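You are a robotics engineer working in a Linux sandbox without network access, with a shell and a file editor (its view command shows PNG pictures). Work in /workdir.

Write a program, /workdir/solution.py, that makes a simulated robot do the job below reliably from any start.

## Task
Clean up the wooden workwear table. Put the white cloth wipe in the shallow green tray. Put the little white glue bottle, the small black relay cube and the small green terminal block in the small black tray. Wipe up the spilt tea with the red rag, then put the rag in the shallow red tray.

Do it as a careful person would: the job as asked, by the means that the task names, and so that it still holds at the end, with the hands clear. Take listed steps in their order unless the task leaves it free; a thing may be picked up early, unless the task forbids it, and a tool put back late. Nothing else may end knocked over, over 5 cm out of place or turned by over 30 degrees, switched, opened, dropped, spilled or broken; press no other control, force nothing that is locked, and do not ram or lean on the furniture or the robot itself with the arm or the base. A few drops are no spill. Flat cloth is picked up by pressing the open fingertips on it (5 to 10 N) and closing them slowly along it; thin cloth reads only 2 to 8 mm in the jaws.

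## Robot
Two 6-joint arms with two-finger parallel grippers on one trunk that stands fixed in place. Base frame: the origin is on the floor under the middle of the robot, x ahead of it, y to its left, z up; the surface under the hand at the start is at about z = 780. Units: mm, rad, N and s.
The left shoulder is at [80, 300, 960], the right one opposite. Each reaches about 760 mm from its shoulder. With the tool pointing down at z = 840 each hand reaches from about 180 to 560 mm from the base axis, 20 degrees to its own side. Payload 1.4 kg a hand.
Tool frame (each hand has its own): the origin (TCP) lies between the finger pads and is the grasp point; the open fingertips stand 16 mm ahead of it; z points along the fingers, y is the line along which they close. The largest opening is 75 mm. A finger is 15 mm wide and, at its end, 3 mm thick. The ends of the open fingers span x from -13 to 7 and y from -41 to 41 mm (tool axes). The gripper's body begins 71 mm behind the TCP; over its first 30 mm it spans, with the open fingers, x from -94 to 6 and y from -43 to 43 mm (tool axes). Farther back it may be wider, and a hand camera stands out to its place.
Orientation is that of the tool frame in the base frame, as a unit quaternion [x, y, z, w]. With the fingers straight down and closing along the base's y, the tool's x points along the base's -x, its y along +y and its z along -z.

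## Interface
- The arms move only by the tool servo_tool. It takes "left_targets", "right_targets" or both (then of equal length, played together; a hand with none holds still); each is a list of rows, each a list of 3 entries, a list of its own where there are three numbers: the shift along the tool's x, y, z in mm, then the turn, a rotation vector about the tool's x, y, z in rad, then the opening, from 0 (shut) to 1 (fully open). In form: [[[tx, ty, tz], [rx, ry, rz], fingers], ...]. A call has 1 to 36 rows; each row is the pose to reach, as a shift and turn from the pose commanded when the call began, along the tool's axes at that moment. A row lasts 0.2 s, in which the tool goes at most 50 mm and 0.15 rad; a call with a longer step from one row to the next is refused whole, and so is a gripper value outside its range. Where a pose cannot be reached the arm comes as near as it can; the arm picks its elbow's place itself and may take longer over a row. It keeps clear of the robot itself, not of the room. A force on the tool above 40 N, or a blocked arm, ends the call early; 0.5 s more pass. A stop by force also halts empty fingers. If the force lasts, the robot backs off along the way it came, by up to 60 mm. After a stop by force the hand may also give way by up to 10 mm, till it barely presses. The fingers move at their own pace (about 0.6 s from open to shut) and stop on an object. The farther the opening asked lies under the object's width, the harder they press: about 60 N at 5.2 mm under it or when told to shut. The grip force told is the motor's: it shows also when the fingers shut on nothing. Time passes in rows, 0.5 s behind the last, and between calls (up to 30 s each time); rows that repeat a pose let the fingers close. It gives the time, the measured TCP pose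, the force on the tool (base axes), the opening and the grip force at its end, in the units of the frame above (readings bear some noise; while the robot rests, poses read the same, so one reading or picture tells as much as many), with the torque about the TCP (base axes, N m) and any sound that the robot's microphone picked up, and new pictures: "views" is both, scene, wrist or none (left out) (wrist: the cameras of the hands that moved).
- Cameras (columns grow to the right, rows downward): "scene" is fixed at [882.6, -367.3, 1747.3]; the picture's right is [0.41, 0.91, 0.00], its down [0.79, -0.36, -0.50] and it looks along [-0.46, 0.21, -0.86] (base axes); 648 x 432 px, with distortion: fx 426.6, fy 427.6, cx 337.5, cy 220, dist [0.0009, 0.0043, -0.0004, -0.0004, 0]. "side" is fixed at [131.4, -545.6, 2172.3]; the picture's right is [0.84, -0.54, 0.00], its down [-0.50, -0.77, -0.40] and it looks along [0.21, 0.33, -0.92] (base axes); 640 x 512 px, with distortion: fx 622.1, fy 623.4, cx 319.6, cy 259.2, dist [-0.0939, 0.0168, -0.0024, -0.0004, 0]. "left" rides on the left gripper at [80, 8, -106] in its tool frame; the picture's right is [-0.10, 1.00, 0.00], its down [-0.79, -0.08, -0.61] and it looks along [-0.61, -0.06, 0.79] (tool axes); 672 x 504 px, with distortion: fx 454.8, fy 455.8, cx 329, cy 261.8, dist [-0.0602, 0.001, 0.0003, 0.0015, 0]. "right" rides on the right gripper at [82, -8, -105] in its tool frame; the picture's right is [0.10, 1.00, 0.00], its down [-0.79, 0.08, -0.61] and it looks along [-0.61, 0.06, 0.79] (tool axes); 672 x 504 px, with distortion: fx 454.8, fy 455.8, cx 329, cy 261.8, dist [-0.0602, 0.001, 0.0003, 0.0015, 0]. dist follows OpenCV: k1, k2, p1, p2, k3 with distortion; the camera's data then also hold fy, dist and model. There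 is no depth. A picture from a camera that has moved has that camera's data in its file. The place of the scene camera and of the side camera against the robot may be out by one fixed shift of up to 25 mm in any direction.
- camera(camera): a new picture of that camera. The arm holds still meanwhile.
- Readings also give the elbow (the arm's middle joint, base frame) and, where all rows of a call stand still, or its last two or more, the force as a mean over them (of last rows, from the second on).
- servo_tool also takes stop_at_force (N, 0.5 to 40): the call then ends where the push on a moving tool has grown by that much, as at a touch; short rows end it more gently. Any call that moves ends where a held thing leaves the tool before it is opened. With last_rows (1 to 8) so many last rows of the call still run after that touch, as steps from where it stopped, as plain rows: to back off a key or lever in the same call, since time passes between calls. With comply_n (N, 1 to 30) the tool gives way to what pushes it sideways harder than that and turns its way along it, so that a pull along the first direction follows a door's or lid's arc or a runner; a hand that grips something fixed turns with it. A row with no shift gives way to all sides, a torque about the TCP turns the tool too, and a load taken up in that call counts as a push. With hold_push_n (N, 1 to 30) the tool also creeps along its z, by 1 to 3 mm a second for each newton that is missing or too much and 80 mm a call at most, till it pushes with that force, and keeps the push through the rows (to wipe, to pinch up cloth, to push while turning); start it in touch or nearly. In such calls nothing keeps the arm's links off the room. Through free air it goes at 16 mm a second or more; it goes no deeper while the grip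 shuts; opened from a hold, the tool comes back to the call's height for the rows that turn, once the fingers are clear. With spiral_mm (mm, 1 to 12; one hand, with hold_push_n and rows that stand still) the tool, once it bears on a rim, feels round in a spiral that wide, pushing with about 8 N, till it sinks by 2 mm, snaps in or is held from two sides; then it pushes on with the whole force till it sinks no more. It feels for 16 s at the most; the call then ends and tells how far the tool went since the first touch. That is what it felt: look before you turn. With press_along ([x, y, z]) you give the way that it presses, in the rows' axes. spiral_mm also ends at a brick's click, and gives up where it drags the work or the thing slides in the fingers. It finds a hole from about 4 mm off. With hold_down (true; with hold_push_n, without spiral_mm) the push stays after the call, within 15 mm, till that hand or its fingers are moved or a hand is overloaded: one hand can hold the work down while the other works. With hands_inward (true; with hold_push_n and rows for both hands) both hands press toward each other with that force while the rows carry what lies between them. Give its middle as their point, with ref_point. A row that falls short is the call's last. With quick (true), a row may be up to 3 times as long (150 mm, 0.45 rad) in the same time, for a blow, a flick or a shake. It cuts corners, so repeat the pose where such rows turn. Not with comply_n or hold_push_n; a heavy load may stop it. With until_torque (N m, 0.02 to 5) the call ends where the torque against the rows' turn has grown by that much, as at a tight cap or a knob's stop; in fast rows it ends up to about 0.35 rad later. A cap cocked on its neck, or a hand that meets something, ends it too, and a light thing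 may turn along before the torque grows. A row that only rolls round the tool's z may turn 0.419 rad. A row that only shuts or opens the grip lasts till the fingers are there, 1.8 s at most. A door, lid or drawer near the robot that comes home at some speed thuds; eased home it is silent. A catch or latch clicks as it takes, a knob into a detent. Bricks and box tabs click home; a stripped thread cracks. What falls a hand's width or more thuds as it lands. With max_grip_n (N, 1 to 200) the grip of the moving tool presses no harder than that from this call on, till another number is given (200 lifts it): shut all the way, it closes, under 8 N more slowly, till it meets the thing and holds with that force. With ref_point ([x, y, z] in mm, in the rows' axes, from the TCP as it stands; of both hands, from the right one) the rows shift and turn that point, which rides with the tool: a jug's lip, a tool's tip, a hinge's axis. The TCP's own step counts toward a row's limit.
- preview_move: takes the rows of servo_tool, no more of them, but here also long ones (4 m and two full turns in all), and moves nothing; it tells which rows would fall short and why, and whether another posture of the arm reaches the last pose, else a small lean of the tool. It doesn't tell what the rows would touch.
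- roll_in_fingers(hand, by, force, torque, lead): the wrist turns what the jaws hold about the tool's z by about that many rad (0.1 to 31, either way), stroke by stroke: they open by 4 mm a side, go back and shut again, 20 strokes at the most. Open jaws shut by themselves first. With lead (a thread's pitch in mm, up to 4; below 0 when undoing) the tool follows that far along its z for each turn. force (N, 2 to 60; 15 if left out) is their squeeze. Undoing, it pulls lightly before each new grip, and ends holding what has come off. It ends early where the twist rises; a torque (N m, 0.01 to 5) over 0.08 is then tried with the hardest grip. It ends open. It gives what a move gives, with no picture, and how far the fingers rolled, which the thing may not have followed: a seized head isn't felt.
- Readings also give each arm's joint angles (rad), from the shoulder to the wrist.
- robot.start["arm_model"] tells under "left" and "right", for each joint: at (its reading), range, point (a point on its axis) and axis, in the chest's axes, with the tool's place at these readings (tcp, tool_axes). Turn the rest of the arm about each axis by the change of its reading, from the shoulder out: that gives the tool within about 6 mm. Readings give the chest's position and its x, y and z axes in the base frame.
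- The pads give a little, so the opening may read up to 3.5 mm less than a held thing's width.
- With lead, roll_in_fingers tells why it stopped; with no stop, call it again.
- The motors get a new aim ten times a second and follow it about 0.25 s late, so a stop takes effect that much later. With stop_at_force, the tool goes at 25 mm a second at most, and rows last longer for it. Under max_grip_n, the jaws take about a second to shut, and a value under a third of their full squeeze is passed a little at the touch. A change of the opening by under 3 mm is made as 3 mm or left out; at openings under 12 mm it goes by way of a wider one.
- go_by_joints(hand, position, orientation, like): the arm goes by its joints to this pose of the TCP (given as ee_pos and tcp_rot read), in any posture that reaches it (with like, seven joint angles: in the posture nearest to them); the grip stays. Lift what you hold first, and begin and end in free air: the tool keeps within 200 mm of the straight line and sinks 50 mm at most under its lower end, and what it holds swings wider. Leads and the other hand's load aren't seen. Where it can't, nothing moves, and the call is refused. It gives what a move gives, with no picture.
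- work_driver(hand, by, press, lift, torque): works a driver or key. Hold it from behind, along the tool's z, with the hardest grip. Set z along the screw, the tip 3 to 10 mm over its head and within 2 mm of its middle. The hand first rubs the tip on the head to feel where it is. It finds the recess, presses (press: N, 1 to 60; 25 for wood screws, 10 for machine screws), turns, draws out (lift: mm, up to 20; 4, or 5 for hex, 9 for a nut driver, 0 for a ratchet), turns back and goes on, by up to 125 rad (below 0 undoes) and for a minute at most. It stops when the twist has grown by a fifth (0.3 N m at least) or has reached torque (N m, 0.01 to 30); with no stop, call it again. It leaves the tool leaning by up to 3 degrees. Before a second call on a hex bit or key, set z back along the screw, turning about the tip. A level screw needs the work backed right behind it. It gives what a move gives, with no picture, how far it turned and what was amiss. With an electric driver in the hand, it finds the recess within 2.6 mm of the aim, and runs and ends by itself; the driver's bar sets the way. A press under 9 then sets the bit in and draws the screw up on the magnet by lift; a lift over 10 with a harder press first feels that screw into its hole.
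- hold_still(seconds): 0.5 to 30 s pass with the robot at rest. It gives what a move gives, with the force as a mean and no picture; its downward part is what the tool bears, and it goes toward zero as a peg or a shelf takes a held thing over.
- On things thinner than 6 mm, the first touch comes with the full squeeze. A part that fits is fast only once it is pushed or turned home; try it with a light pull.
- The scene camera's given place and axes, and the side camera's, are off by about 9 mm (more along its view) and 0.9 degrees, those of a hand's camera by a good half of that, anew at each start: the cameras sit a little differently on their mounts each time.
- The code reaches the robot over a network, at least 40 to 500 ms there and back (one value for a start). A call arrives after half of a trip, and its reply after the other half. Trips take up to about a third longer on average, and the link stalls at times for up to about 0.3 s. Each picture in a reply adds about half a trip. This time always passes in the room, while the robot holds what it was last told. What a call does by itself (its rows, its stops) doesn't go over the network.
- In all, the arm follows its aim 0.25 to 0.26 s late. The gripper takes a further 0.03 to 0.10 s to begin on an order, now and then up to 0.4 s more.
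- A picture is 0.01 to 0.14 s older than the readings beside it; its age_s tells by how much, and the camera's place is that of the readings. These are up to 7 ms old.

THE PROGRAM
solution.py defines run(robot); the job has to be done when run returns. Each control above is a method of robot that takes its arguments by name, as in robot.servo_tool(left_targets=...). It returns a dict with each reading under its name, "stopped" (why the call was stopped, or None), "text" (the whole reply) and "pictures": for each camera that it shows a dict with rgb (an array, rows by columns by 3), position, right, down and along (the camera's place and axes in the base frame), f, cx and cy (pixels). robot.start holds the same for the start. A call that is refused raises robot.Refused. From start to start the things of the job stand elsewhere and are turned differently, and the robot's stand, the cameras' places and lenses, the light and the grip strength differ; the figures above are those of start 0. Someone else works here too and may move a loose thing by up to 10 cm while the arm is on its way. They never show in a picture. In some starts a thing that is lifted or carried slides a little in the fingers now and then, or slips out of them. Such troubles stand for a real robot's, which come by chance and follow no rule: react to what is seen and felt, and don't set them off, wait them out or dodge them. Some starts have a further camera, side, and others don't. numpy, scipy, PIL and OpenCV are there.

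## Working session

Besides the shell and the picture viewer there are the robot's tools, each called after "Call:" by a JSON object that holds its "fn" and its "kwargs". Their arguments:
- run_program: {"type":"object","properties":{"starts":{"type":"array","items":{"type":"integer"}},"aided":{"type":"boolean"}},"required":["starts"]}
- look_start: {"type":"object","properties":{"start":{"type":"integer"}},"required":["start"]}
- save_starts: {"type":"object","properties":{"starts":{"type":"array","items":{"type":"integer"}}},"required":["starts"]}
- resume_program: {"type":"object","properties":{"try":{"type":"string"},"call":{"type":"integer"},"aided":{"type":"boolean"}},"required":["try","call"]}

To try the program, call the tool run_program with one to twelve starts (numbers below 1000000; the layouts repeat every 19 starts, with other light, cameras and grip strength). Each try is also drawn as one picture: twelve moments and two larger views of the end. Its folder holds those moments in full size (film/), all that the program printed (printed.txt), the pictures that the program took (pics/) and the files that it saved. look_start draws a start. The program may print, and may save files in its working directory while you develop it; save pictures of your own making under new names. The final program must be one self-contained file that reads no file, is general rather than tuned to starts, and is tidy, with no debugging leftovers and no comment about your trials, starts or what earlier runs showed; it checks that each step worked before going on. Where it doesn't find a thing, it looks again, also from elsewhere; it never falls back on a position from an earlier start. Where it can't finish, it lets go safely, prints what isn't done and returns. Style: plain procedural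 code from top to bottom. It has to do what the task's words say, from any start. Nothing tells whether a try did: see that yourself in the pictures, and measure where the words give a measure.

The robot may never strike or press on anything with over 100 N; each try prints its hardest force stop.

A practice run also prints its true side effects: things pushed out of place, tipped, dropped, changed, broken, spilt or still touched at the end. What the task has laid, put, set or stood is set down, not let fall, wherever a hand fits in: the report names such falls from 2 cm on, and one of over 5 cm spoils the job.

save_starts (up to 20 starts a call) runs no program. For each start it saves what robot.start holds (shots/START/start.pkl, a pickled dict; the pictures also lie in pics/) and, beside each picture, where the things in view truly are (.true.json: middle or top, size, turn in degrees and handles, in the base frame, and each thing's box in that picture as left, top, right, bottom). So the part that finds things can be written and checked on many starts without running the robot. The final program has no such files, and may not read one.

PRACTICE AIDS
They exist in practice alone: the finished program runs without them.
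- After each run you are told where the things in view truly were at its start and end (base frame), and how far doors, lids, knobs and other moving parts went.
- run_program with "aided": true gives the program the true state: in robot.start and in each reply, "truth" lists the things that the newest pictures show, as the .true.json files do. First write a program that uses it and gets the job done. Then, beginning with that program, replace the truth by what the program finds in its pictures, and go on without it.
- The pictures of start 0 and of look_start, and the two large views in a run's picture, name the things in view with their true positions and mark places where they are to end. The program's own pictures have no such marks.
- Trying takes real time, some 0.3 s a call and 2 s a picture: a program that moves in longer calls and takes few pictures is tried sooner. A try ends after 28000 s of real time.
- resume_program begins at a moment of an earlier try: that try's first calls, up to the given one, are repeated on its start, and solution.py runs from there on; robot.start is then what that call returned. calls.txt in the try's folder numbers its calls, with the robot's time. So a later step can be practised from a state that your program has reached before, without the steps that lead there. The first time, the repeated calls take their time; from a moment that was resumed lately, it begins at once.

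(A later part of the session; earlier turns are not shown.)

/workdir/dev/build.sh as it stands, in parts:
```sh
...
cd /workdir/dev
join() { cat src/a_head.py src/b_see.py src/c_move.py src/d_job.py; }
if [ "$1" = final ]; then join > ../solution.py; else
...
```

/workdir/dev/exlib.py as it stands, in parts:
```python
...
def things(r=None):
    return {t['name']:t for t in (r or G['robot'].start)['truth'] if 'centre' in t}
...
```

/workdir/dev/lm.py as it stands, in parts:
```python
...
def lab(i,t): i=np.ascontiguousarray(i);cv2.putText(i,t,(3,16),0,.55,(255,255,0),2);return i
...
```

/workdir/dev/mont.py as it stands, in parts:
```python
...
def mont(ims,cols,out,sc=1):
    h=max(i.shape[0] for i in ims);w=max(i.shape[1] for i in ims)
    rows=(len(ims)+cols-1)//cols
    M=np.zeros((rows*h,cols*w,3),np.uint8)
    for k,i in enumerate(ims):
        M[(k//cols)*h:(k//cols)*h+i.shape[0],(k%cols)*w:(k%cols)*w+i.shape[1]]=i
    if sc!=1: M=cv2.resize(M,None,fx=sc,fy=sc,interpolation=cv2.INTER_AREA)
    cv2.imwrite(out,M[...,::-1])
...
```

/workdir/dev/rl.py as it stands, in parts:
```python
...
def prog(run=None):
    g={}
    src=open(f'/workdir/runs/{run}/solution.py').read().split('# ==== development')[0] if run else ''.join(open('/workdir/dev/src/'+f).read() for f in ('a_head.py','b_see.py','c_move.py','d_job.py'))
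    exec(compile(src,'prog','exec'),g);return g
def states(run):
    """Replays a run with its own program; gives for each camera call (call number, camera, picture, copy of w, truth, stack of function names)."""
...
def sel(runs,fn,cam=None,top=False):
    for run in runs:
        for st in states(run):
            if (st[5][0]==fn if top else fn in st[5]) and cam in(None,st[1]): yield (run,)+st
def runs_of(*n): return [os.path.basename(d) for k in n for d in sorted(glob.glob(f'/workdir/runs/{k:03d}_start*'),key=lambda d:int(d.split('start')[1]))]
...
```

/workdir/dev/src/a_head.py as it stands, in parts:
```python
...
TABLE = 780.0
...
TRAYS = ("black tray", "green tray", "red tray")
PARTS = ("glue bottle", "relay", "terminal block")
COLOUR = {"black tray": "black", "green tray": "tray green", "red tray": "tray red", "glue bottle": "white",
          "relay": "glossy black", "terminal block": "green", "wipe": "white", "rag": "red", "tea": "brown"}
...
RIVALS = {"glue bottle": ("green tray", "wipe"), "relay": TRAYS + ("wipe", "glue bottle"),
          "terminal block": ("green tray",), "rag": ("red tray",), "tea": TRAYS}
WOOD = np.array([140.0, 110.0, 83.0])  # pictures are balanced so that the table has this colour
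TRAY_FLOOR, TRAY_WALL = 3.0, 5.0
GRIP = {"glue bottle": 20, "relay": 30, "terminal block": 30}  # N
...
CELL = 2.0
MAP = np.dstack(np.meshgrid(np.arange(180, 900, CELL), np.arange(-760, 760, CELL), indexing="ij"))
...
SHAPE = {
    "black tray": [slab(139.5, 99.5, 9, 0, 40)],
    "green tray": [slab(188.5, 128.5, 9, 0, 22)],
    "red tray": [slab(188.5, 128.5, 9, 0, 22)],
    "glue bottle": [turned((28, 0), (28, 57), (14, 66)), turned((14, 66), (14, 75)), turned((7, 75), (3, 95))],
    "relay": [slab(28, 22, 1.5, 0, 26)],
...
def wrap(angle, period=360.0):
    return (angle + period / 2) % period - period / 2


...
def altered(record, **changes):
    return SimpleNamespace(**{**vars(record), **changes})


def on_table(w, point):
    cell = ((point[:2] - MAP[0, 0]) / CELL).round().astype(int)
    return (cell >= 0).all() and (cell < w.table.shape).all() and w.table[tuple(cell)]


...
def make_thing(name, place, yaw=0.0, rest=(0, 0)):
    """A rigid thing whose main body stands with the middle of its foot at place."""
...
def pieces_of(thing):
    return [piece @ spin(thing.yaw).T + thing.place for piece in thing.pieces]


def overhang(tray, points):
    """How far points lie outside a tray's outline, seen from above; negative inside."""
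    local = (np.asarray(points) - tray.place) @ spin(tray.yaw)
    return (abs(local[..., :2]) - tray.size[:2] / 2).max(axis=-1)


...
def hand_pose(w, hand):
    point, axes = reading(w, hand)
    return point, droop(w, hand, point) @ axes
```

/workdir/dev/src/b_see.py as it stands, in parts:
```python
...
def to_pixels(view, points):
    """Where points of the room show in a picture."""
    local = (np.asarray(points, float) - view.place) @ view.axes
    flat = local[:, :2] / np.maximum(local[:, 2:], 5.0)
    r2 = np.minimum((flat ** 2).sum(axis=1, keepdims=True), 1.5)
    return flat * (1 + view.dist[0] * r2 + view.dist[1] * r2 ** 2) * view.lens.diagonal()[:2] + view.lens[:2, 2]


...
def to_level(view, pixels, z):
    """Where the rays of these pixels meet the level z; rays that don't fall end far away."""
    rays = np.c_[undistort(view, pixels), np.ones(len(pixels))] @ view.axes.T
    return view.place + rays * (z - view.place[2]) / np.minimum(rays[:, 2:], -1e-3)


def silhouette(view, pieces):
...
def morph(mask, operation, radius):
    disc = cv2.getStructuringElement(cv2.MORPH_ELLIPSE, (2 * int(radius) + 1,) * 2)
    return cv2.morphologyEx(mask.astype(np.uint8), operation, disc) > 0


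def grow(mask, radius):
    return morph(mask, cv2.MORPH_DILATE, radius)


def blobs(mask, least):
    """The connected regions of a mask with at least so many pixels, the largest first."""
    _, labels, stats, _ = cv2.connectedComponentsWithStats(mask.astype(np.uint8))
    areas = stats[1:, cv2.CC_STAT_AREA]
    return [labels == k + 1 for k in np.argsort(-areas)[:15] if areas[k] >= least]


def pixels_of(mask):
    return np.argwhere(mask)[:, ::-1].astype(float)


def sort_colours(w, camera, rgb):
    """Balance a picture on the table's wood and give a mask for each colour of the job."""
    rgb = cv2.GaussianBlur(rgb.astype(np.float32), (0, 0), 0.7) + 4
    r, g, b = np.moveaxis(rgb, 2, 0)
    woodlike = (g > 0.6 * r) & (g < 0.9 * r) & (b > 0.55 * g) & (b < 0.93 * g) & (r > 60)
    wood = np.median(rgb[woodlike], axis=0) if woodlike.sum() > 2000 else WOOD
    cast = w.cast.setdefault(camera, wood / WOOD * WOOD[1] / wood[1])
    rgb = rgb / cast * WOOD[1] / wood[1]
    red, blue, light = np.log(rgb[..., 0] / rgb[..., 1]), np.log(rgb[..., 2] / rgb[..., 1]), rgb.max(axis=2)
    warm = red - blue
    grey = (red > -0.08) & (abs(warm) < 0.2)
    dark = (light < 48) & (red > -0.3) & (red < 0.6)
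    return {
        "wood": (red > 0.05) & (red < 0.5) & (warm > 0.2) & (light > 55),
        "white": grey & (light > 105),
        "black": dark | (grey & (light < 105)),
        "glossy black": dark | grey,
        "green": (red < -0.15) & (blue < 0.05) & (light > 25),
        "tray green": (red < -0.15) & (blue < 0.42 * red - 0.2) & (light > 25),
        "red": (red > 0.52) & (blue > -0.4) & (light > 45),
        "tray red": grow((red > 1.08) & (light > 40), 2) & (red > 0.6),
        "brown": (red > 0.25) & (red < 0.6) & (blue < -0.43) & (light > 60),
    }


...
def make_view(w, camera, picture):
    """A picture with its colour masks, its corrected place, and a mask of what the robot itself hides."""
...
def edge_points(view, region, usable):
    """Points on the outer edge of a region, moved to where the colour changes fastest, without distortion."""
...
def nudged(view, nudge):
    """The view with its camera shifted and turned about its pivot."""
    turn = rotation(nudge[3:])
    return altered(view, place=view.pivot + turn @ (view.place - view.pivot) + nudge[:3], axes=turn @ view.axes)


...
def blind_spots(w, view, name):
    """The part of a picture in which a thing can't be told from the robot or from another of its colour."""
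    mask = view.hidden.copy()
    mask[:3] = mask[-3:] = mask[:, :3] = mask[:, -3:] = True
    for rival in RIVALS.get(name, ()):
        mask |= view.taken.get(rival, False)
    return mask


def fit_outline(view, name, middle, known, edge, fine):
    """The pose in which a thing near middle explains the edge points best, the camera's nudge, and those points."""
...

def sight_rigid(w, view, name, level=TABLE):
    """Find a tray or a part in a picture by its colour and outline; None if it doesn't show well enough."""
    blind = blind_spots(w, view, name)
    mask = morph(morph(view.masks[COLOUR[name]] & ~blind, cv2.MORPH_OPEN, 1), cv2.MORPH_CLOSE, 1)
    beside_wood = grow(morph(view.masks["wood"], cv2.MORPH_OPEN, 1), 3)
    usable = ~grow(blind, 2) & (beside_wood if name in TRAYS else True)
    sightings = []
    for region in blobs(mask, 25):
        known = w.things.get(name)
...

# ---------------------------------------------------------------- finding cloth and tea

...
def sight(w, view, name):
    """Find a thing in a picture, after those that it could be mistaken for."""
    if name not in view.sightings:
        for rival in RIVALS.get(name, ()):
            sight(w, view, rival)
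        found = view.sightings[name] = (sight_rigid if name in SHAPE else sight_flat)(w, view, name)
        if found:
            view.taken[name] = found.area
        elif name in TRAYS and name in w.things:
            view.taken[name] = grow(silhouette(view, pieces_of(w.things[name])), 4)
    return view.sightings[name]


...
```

```bash
cd /workdir/dev; cp -r src src_v1; python3 - <<'E'
s=open('src/b_see.py').read()
s=s.replace('''def grow(mask, radius):
    return morph(mask, cv2.MORPH_DILATE, radius)
''','''def grow(mask, radius):
    return cv2.distanceTransform((~mask).astype(np.uint8), cv2.DIST_L2, 5) < int(radius) + 0.5
''')
a=s.index('def sight_rigid(');b=s.index('# ---------------------------------------------------------------- finding cloth and tea')
s=s[:a]+'''def match_region(view, name, region, blind, middle, known):
    """Fit a tray or a part near middle to a region of its colour; None if the two don't agree."""
    beside_wood = grow(morph(view.masks["wood"], cv2.MORPH_OPEN, 1), 3)
    usable = ~grow(blind, 2) & (beside_wood if name in TRAYS else True)
    edge = edge_points(view, region, usable)
    if edge is None:
        return None
    fine = max(0.7, 0.6 * view.lens[0, 0] / np.linalg.norm(middle - view.place))
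    thing, nudge, edge = fit_outline(view, name, middle, known, edge, fine)
    fitted_view = nudged(view, nudge)
    shape = silhouette(fitted_view, pieces_of(thing))
    corners = to_pixels(fitted_view, np.vstack(pieces_of(thing))).astype(np.float32)
    core = morph(shape, cv2.MORPH_ERODE, 1)
    matched = shape & ~core & usable & grow(region, 2 * fine + 1) & grow(~region & ~shape, 2 * fine + 1)
    shown = matched.sum() / cv2.arcLength(cv2.convexHull(corners), True) / 0.9
    solid = 1 - (core & view.masks["wood"] & ~blind).sum() / max((core & ~blind).sum(), 1)
    inside = (region & grow(shape, 2 * fine)).sum() / region.sum()
    on_wood = middle[2] > TABLE or (matched & beside_wood).sum() > 0.15 * matched.sum()
    if on_wood and shown > (0.25 if name in TRAYS else 0.4) and solid > 0.65 and inside > 0.75:
        return SimpleNamespace(thing=thing, nudge=nudge, edge=edge, area=grow(shape, 2 * fine),
                               score=shown * solid * inside)
    return None


def colour_of(view, name, blind):
    return morph(morph(view.masks[COLOUR[name]] & ~blind, cv2.MORPH_OPEN, 1), cv2.MORPH_CLOSE, 1)


def sight_rigid(w, view, name):
    """Find a tray or a part on the table by its colour and outline; None if it doesn't show well enough."""
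    blind = blind_spots(w, view, name)
    sightings = []
    for region in blobs(colour_of(view, name, blind), 25):
        known = w.things.get(name)
        if known and (region & silhouette(view, pieces_of(known))).sum() > 0.4 * region.sum():
            middle = np.r_[known.place[:2], TABLE]
        else:
            known, height = None, SHAPE[name][0][:, 2].max()
            middle = np.r_[to_level(view, [pixels_of(region).mean(axis=0)], TABLE + height / 2)[0, :2], TABLE]
        if not on_table(w, middle):
            continue
        expected = silhouette(view, pieces_of(make_thing(name, middle))).sum()
        black = (region & view.masks["black"]).sum() / region.sum()
        if not 0.15 < region.sum() / max(expected, 1) < 2.5 or (name == "relay" and black < 0.12):
            continue
        found = match_region(view, name, region, blind, middle, known and altered(known, place=middle))
        if found and (name in TRAYS or all(overhang(w.things[t], found.thing.place) > 5 for t in TRAYS if t in w.things)):
            sightings.append(found)
    return max(sightings, key=lambda s: s.score, default=None)


def beyond_table(w, view):
    """The part of a picture whose rays miss the table."""
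    rows, columns = view.rgb.shape[:2]
    pixels = np.dstack(np.meshgrid(np.arange(2, columns, 4), np.arange(2, rows, 4)))
    missed = ~on_table(w, to_level(view, pixels.reshape(-1, 2), TABLE)).reshape(pixels.shape[:2])
    return cv2.resize(missed.astype(np.uint8), (columns, rows), interpolation=cv2.INTER_NEAREST) > 0


def sight_again(w, view, thing):
    """Measure a rigid thing close to where it is believed to be; also gives the share of that place in its colour."""
    shape = silhouette(view, pieces_of(thing))
    blind = view.hidden | ~grow(shape, 25 * view.lens[0, 0] / np.linalg.norm(thing.place - view.place))
    blind[:3] = blind[-3:] = blind[:, :3] = blind[:, -3:] = True
    if thing.place[2] == TABLE:
        for other in [w.things[name] for name in RIVALS.get(thing.name, ()) if name in w.things and name in SHAPE]:
            blind |= grow(silhouette(view, pieces_of(other)), 6)
        blind |= grow(beyond_table(w, view), 4)
    mask = colour_of(view, thing.name, blind)
    share = (mask & shape).sum() / max((shape & ~blind).sum(), 1)
    regions = [region for region in blobs(mask, 25) if (region & shape).any()]
    return regions and match_region(view, thing.name, regions[0], blind, thing.place, thing) or None, share


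'''+s[b:]
s=s.replace('''        for rival in RIVALS.get(name, ()):
            sight(w, view, rival)
''','''        for rival in RIVALS.get(name, ()):
            if rival not in w.done:
                sight(w, view, rival)
''')
s=s.replace('''            view.taken[name] = grow(silhouette(view, pieces_of(w.things[name])), 4)
''','''            view.taken[name] = grow(silhouette(view, pieces_of(w.things[name])), 4)
''')
s=s.replace('''    for rival in RIVALS.get(name, ()):
        mask |= view.taken.get(rival, False)
    return mask
''','''    for rival in RIVALS.get(name, ()):
        mask |= view.taken.get(rival, False)
        if rival in w.done:
            mask |= grow(silhouette(view, pieces_of(w.things[rival])), 4)
    return mask
''')
open('src/b_see.py','w').write(s)

s=open('src/a_head.py').read()
s=s.replace('''def on_table(w, point):
    cell = ((point[:2] - MAP[0, 0]) / CELL).round().astype(int)
    return (cell >= 0).all() and (cell < w.table.shape).all() and w.table[tuple(cell)]
''','''def on_table(w, points):
    cells = ((points[..., :2] - MAP[0, 0]) / CELL).round()
    within = cells.clip(0, np.array(w.table.shape) - 1).astype(int)
    return (cells == within).all(axis=-1) & w.table[within[..., 0], within[..., 1]]
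''')
s=s.replace('TRAY_FLOOR, TRAY_WALL = 3.0, 5.0','TRAY_FLOOR, TRAY_WALL = 4.0, 4.0')
open('src/a_head.py','w').write(s)
E
cat > t8.py <<'E'
from rl import *
np.set_printoptions(precision=1,suppress=True,linewidth=200)
globals().update(prog())
NAME={'black tray':'black parts tray','green tray':'green pass tray','red tray':'red reject tray','glue bottle':'glue bottle','relay':'relay','terminal block':'four-way terminal block'}
def draw(img,m,col): img[m&~morph(m,cv2.MORPH_ERODE,1)]=col
ims=[]
R=runs_of(*map(int,sys.argv[2:]))
for run in R:
  last=None
  for r,i,c,p,w,T,stk in sel([run],sys.argv[1],'right',True):
    v=make_view(w,c,p);pt,ax=hand_pose(w,'right')
    n='black tray' if sys.argv[1]=='set_part' else min([n for n in PARTS if n in w.things],key=lambda n:np.linalg.norm(w.things[n].place-pt))
    if n=='glue bottle' and last==n and run.startswith('006'): continue
    last=n;th=w.things[n];f,sh=sight_again(w,v,th);tr=np.array(T[NAME[n]]['centre']) if NAME[n] in T else th.place*np.nan
    print(run,i,n,'share %.2f'%sh,'prior',(th.place-tr)[:2],f and ('fit',(f.thing.place-tr)[:2],'%.2f'%f.score,f.nudge[2:5],round(wrap(f.thing.yaw-T[NAME[n]]['yaw'],180)) if NAME[n] in T else '',f.thing.rest))
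    img=v.rgb.copy();draw(img,silhouette(v,pieces_of(th)),(0,128,255));draw(img,beyond_table(w,v),(255,0,0))
    if f: draw(img,silhouette(nudged(v,f.nudge),pieces_of(f.thing)),(255,255,0))
    ims.append(lab(img[:330],f'{run} {i}'))
mont(ims[:36],5,'m.png',.55)
E
python3 t8.py check_place 6
```

```text
006_start0 32 glue bottle share 0.54 prior [-3.8 -7.8] ('fit', array([ 1.1, -2.7]), '0.68', array([-6.5,  1. ,  3.9]), -30, (0, 0))
006_start0 74 relay share 0.68 prior [  4.2 -10.5] ('fit', array([-5.8, -9. ]), '1.01', array([-0.3, -0.2,  0.7]), -1, (0, 0))
006_start0 77 relay share 0.78 prior [-5.8 -9. ] ('fit', array([-5.7, -6.8]), '0.75', array([ 0. , -0.5,  2. ]), -1, (0, 0))
006_start0 107 terminal block share 0.81 prior [ 6.8 -6.3] ('fit', array([-0.5, -3.7]), '1.12', array([-6.3, -0.1,  2.5]), -1, (0, 0))
006_start0 109 terminal block share 0.60 prior [-0.5 -3.7] ('fit', array([ 3.1, -0.6]), '1.12', array([-6.4, -0. ,  2.8]), -1, (0, 0))
006_start0 121 terminal block share 0.88 prior [ 7.1 -3.2] ('fit', array([ 0.3, -3.8]), '1.12', array([-5.8,  0.2,  2. ]), -2, (0, 0))
006_start0 123 terminal block share 0.64 prior [ 0.3 -3.8] ('fit', array([ 2.2, -1.2]), '1.12', array([-6.4,  0.1,  2.5]), -1, (0, 0))
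006_start0 134 terminal block share 0.89 prior [ 7.6 -3.5] ('fit', array([ 1. , -3.7]), '1.11', array([-5.8, -0.1,  1.8]), -1, (0, 0))
006_start0 137 terminal block share 0.64 prior [ 1.  -3.7] ('fit', array([ 2.9, -0.8]), '1.13', array([-6.6, -0.1,  2.6]), -1, (0, 0))
006_start0 149 terminal block share 0.89 prior [ 8.7 -3. ] ('fit', array([ 0. , -3.8]), '1.12', array([-6.1, -0. ,  2.4]), -1, (0, 0))
006_start0 151 terminal block share 0.63 prior [ 0.  -3.8] ('fit', array([ 2. , -1.1]), '1.13', array([-6.6,  0.1,  2.6]), -1, (0, 0))
006_start1 34 glue bottle share 0.91 prior [ 0.1 -3.5] ('fit', array([-0.5,  0.4]), '0.41', array([-2.1,  0.4, -0.1]), 76, (0, 0))
006_start1 76 relay share 0.93 prior [ 2.9 -0.7] ('fit', array([-1.3,  0.5]), '1.04', array([-1.2,  0.8,  1.3]), 2, (0, 0))
006_start1 79 relay share 0.81 prior [-1.3  0.5] ('fit', array([-1.5, -2.5]), '1.08', array([-0.7,  0.8,  1.4]), 1, (0, 0))
006_start1 110 terminal block share 0.72 prior [ 8.3 -1.3] ('fit', array([-0.4,  1.7]), '1.11', array([0.7, 1. , 1.6]), 1, (0, 0))
006_start1 113 terminal block share 0.85 prior [-0.4  1.7] ('fit', array([ 0.2, -2.8]), '1.10', array([0.3, 1. , 1.3]), 0, (0, 0))
006_start1 125 terminal block share 0.87 prior [ 4.9 -1.7] ('fit', array([-0. ,  1.6]), '1.11', array([1.1, 1.2, 1.4]), 0, (0, 0))
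006_start1 127 terminal block share 0.86 prior [-0.   1.6] ('fit', array([ 0.8, -3.4]), '1.07', array([1. , 1.1, 1.3]), 0, (0, 0))
006_start2 33 glue bottle share 0.65 prior [-0.6 -1.9] ('fit', array([ 0.9, -3.2]), '0.33', array([-2.8,  0.4,  0.5]), 36, (0, 0))
006_start2 76 relay share 0.79 prior [ 4.2 -4.5] ('fit', array([-0.2,  2.7]), '1.07', array([ 0.6,  1.4, -0.3]), 0, (0, 0))
006_start2 79 relay share 0.87 prior [-0.2  2.7] ('fit', array([-1.1, -0.3]), '1.07', array([ 0.5,  1.6, -0.2]), -1, (0, 0))
006_start2 124 terminal block share 0.95 prior [ 0.4 -2.8] ('fit', array([ 0.3, -2.6]), '1.12', array([ 0.2, -0.1,  1.2]), 1, (0, 0))
006_start2 129 terminal block share 0.89 prior [ 0.3 -2.6] ('fit', array([ 0.7, -1.3]), '1.11', array([-1.1, -0.2,  1. ]), 1, (0, 0))
006_start2 141 terminal block share 0.84 prior [-0.1 -0.9] ('fit', array([ 0.6, -2.9]), '1.11', array([-0.2, -0. ,  1. ]), 0, (0, 0))
006_start2 146 terminal block share 0.84 prior [ 0.6 -2.9] ('fit', array([ 1. , -0.5]), '1.11', array([-1.2, -0.2,  1.1]), 1, (0, 0))
006_start2 158 terminal block share 0.85 prior [ 0.3 -0.6] ('fit', array([ 0.3, -2.8]), '1.12', array([-0.2,  0.2,  1.1]), 0, (0, 0))
006_start2 161 terminal block share 0.82 prior [ 0.3 -2.8] ('fit', array([0.7, 0. ]), '1.11', array([-1.3, -0.3,  0.9]), 1, (0, 0))
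006_start3 35 relay share 0.67 prior [ 3.  -2.7] None
006_start3 41 glue bottle share 0.74 prior [-1.3  0.9] ('fit', array([ 7.6, -1.6]), '0.81', array([1.9, 1.6, 0.9]), 90, (0, 0))
006_start3 86 relay share 0.50 prior [ 1.3 -3. ] ('fit', array([-4. ,  8.3]), '0.87', array([ 2.1,  1.4, -0.9]), 0, (0, 0))
006_start3 89 relay share 0.78 prior [-4.   8.3] ('fit', array([-4.1,  3.3]), '0.92', array([ 2.3,  0.8, -1. ]), -2, (0, 0))
006_start3 116 terminal block share 0.86 prior [-0.2 -4.7] ('fit', array([ 1. , -4.6]), '1.12', array([0.6, 1.2, 1.3]), 0, (0, 0))
006_start3 119 terminal block share 0.82 prior [ 1.  -4.6] ('fit', array([ 1.5, -1.1]), '1.12', array([-0.3,  1.5,  1.6]), 0, (0, 0))
```

View /workdir/dev/m.png

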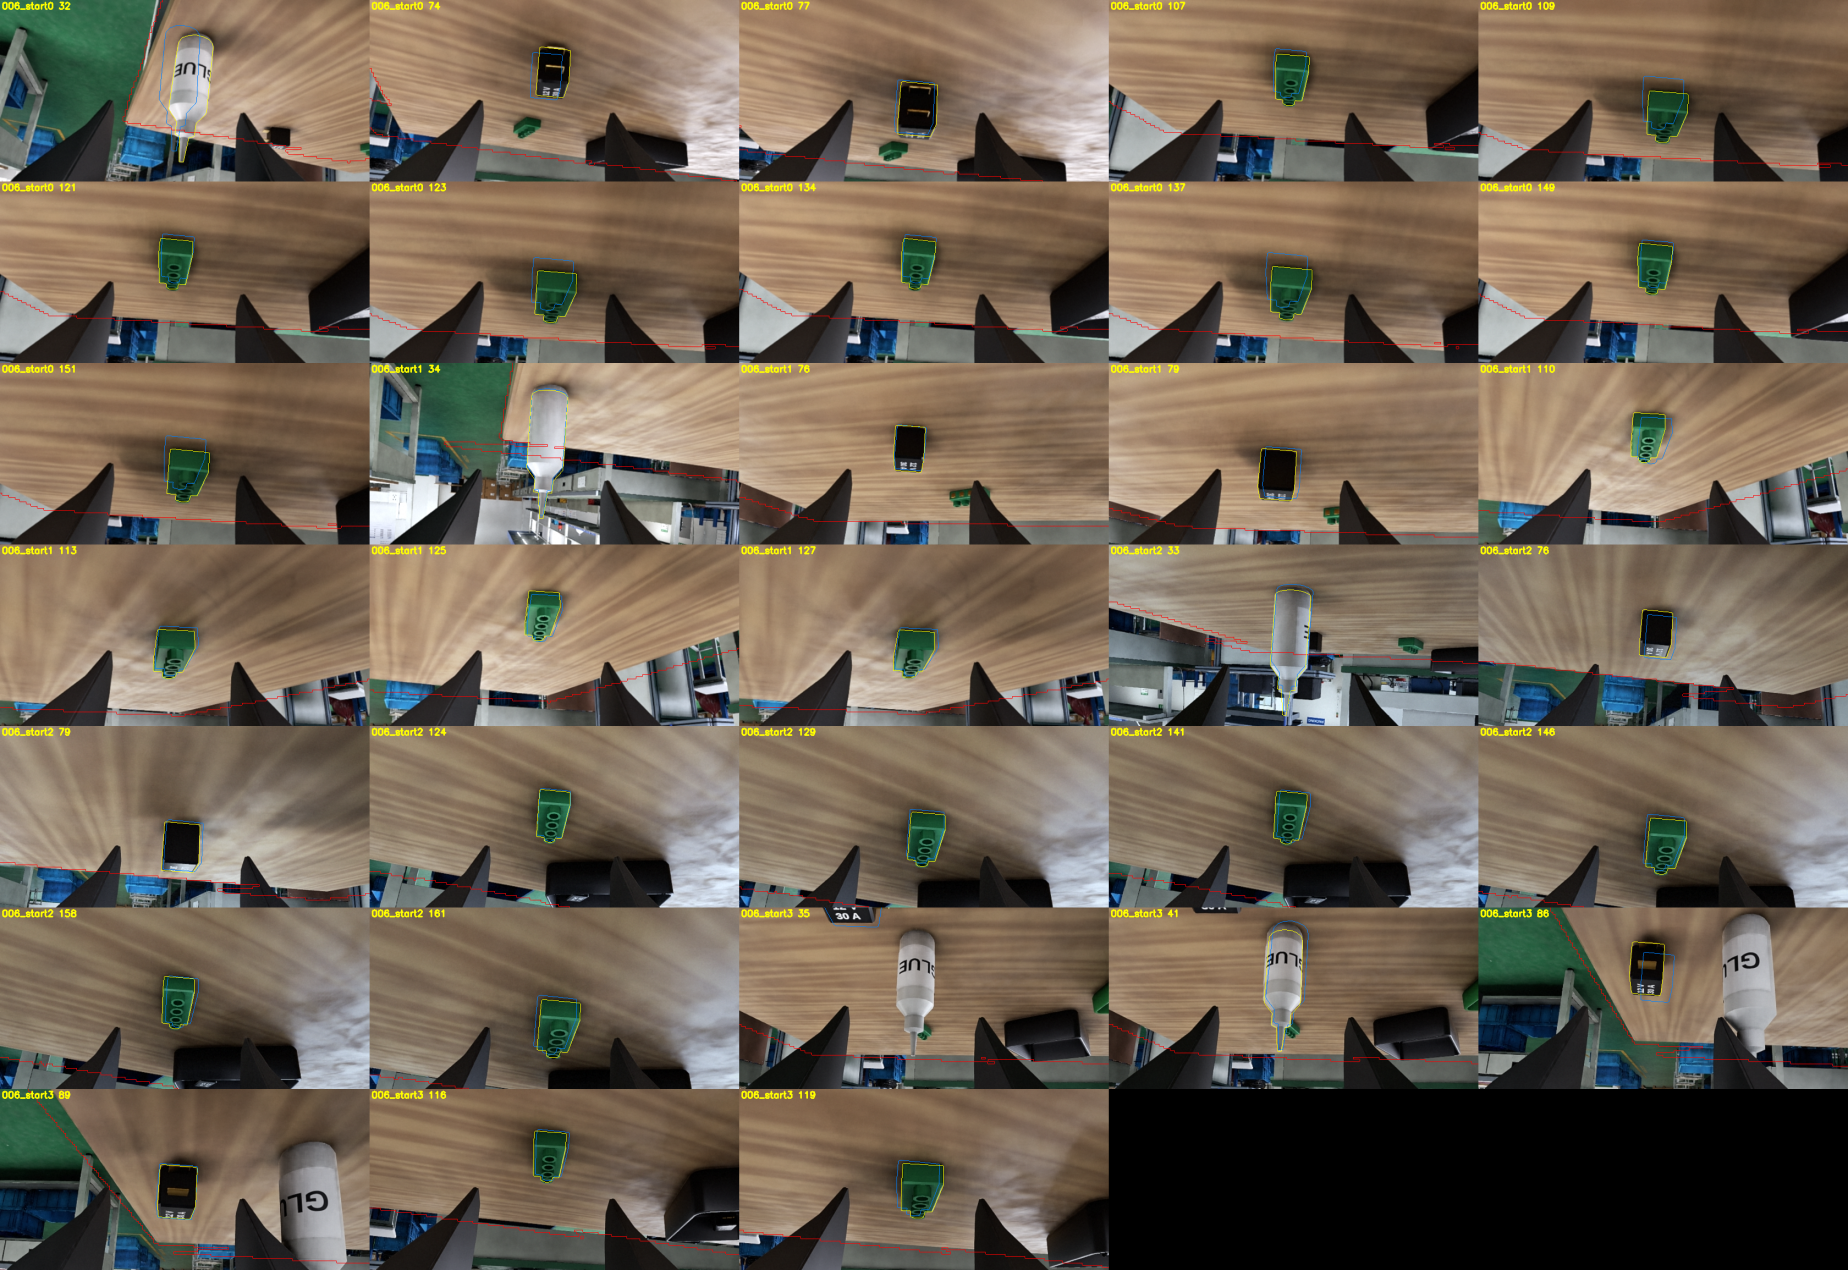

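```bash
cd /workdir/dev; cat > t9.py <<'E'
from rl import *
np.set_printoptions(precision=2,suppress=True,linewidth=200)
globals().update(prog())
ims=[]
for run,call in(('006_start0',32),('006_start1',34),('006_start2',33),('006_start3',41)):
  for i,c,p,w,T,stk in states(run):
    if i!=call: continue
    v=make_view(w,c,p)
    rgb=cv2.GaussianBlur(v.rgb.astype(np.float32),(0,0),.7)+4
    rgb=rgb/w.cast[c]
    red,blue=np.log(rgb[...,0]/rgb[...,1]),np.log(rgb[...,2]/rgb[...,1]);warm=red-blue
    sl=np.s_[10:260,230:430]
    ims+=[v.rgb[sl],np.dstack([v.masks['white'],v.masks['wood'],v.masks['black']])[sl].astype(np.uint8)*255,cv2.applyColorMap(np.clip(warm[sl]/.7*255,0,255).astype(np.uint8),cv2.COLORMAP_TURBO)[...,::-1]]
mont(ims,6,'m.png',1.5)
E
python3 t9.py
```

```text
(no output)
```

View /workdir/dev/m.png

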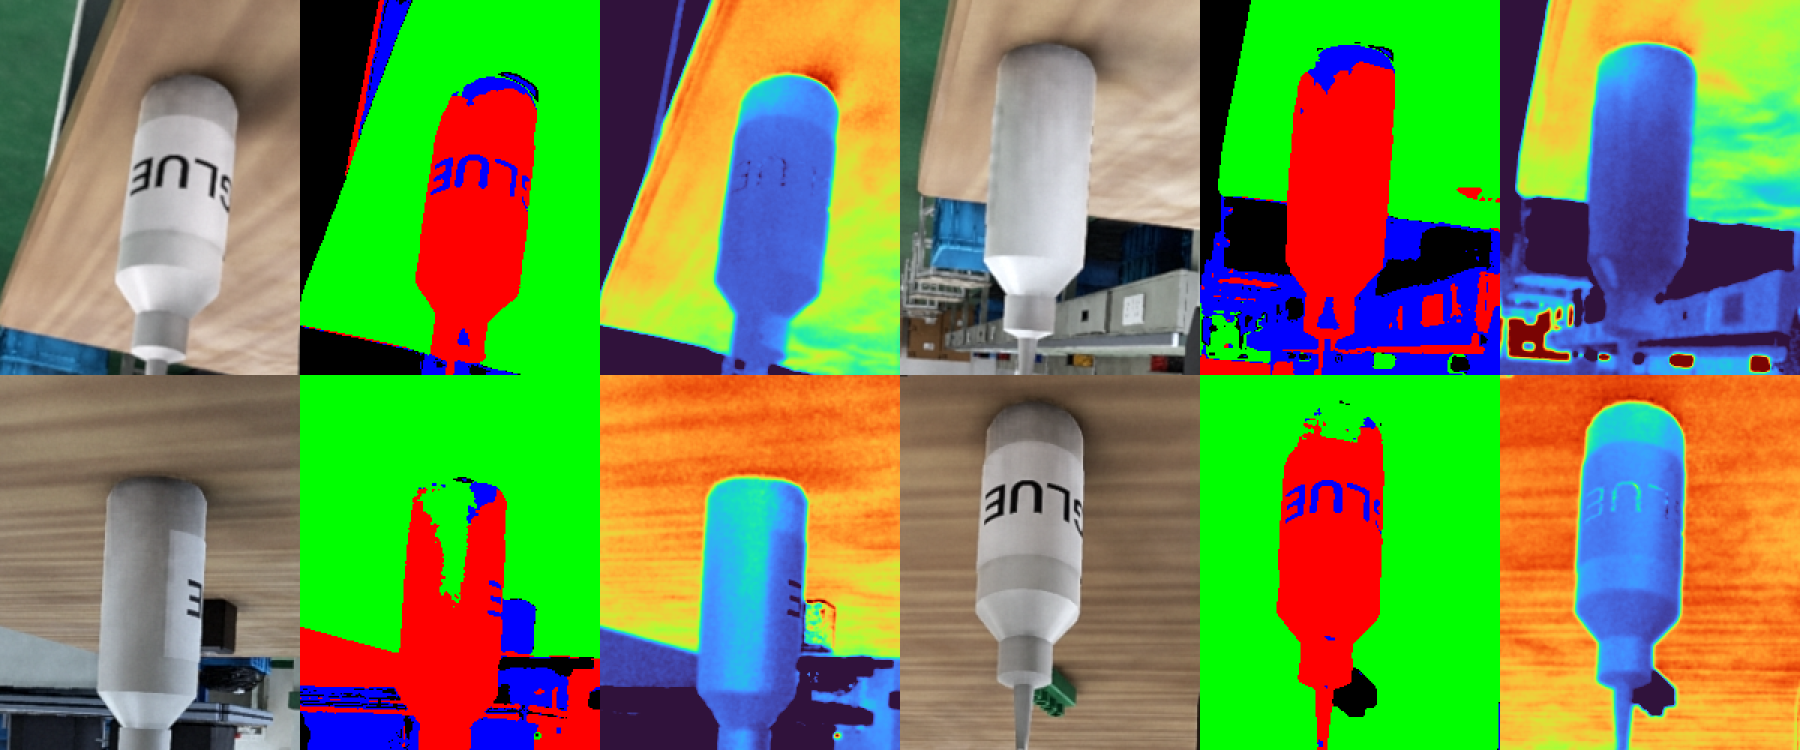

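```bash
cd /workdir/dev; python3 - <<'E'
s=open('src/b_see.py').read()
s=s.replace('''        "black": dark |''','''        "pale": (grey & (light > 70)) | ((red > -0.08) & (abs(warm) < 0.3) & (light > 70) & (light < 135)),
        "black": dark |''')
s=s.replace('''def colour_of(view, name, blind):
    return morph(morph(view.masks[COLOUR[name]] & ~blind, cv2.MORPH_OPEN, 1), cv2.MORPH_CLOSE, 1)
''','''def cleaned(mask):
    return morph(morph(mask, cv2.MORPH_OPEN, 1), cv2.MORPH_CLOSE, 1)
''')
s=s.replace('colour_of(view, name, blind), 25','cleaned(view.masks[COLOUR[name]] & ~blind), 25')
s=s.replace('''    mask = colour_of(view, thing.name, blind)
''','''    mask = cleaned(view.masks["pale" if thing.name == "glue bottle" else COLOUR[thing.name]] & ~blind)
''')
open('src/b_see.py','w').write(s)
E
python3 t8.py check_place 6 | grep glue; python3 t8.py set_part 6
```

```text
006_start0 32 glue bottle share 0.59 prior [-3.8 -7.8] ('fit', array([ 0.4, -0.5]), '0.78', array([-7. ,  1. ,  3.8]), 22, (0, 0))
006_start1 34 glue bottle share 1.00 prior [ 0.1 -3.5] ('fit', array([-0.8,  2. ]), '0.49', array([-0.9,  0.2, -0.2]), 6, (0, 0))
006_start2 33 glue bottle share 0.90 prior [-0.6 -1.9] ('fit', array([-3.6, -0.2]), '0.42', array([-3.7,  1.4,  0.4]), 45, (0, 0))
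006_start3 41 glue bottle share 0.82 prior [-1.3  0.9] ('fit', array([-0.2, -0. ]), '0.97', array([-0.1,  2.3,  0.5]), 80, (0, 0))
006_start0 89 black tray share 0.97 prior [-1.7 -0.1] ('fit', array([ 10.8, -14.6]), '0.25', array([-4.2, -2.6,  2.8]), -5, (0, 0))
006_start0 165 black tray share 0.94 prior [-0.6 -0.1] ('fit', array([0.8, 4.8]), '0.44', array([-8.3, -1.4,  2.3]), -1, (0, 0))
006_start1 90 black tray share 0.95 prior [-5.   3.9] None
006_start1 141 black tray share 0.94 prior [-5.1  3.5] ('fit', array([0.5, 0.7]), '0.46', array([-1.6,  0. ,  1.3]), 1, (0, 0))
006_start2 90 black tray share 1.00 prior [-3.2  1.2] None
006_start2 105 black tray share 0.99 prior [-3. -1.] None
006_start2 175 black tray share 0.94 prior [-1.4  1.6] None
006_start3 99 black tray share 0.96 prior [0.9 1.5] None
006_start3 133 black tray share 0.92 prior [-1.5 -1.2] ('fit', array([-0.8,  0.5]), '0.47', array([ 0.3,  0.6, -0.2]), -1, (0, 0))
```

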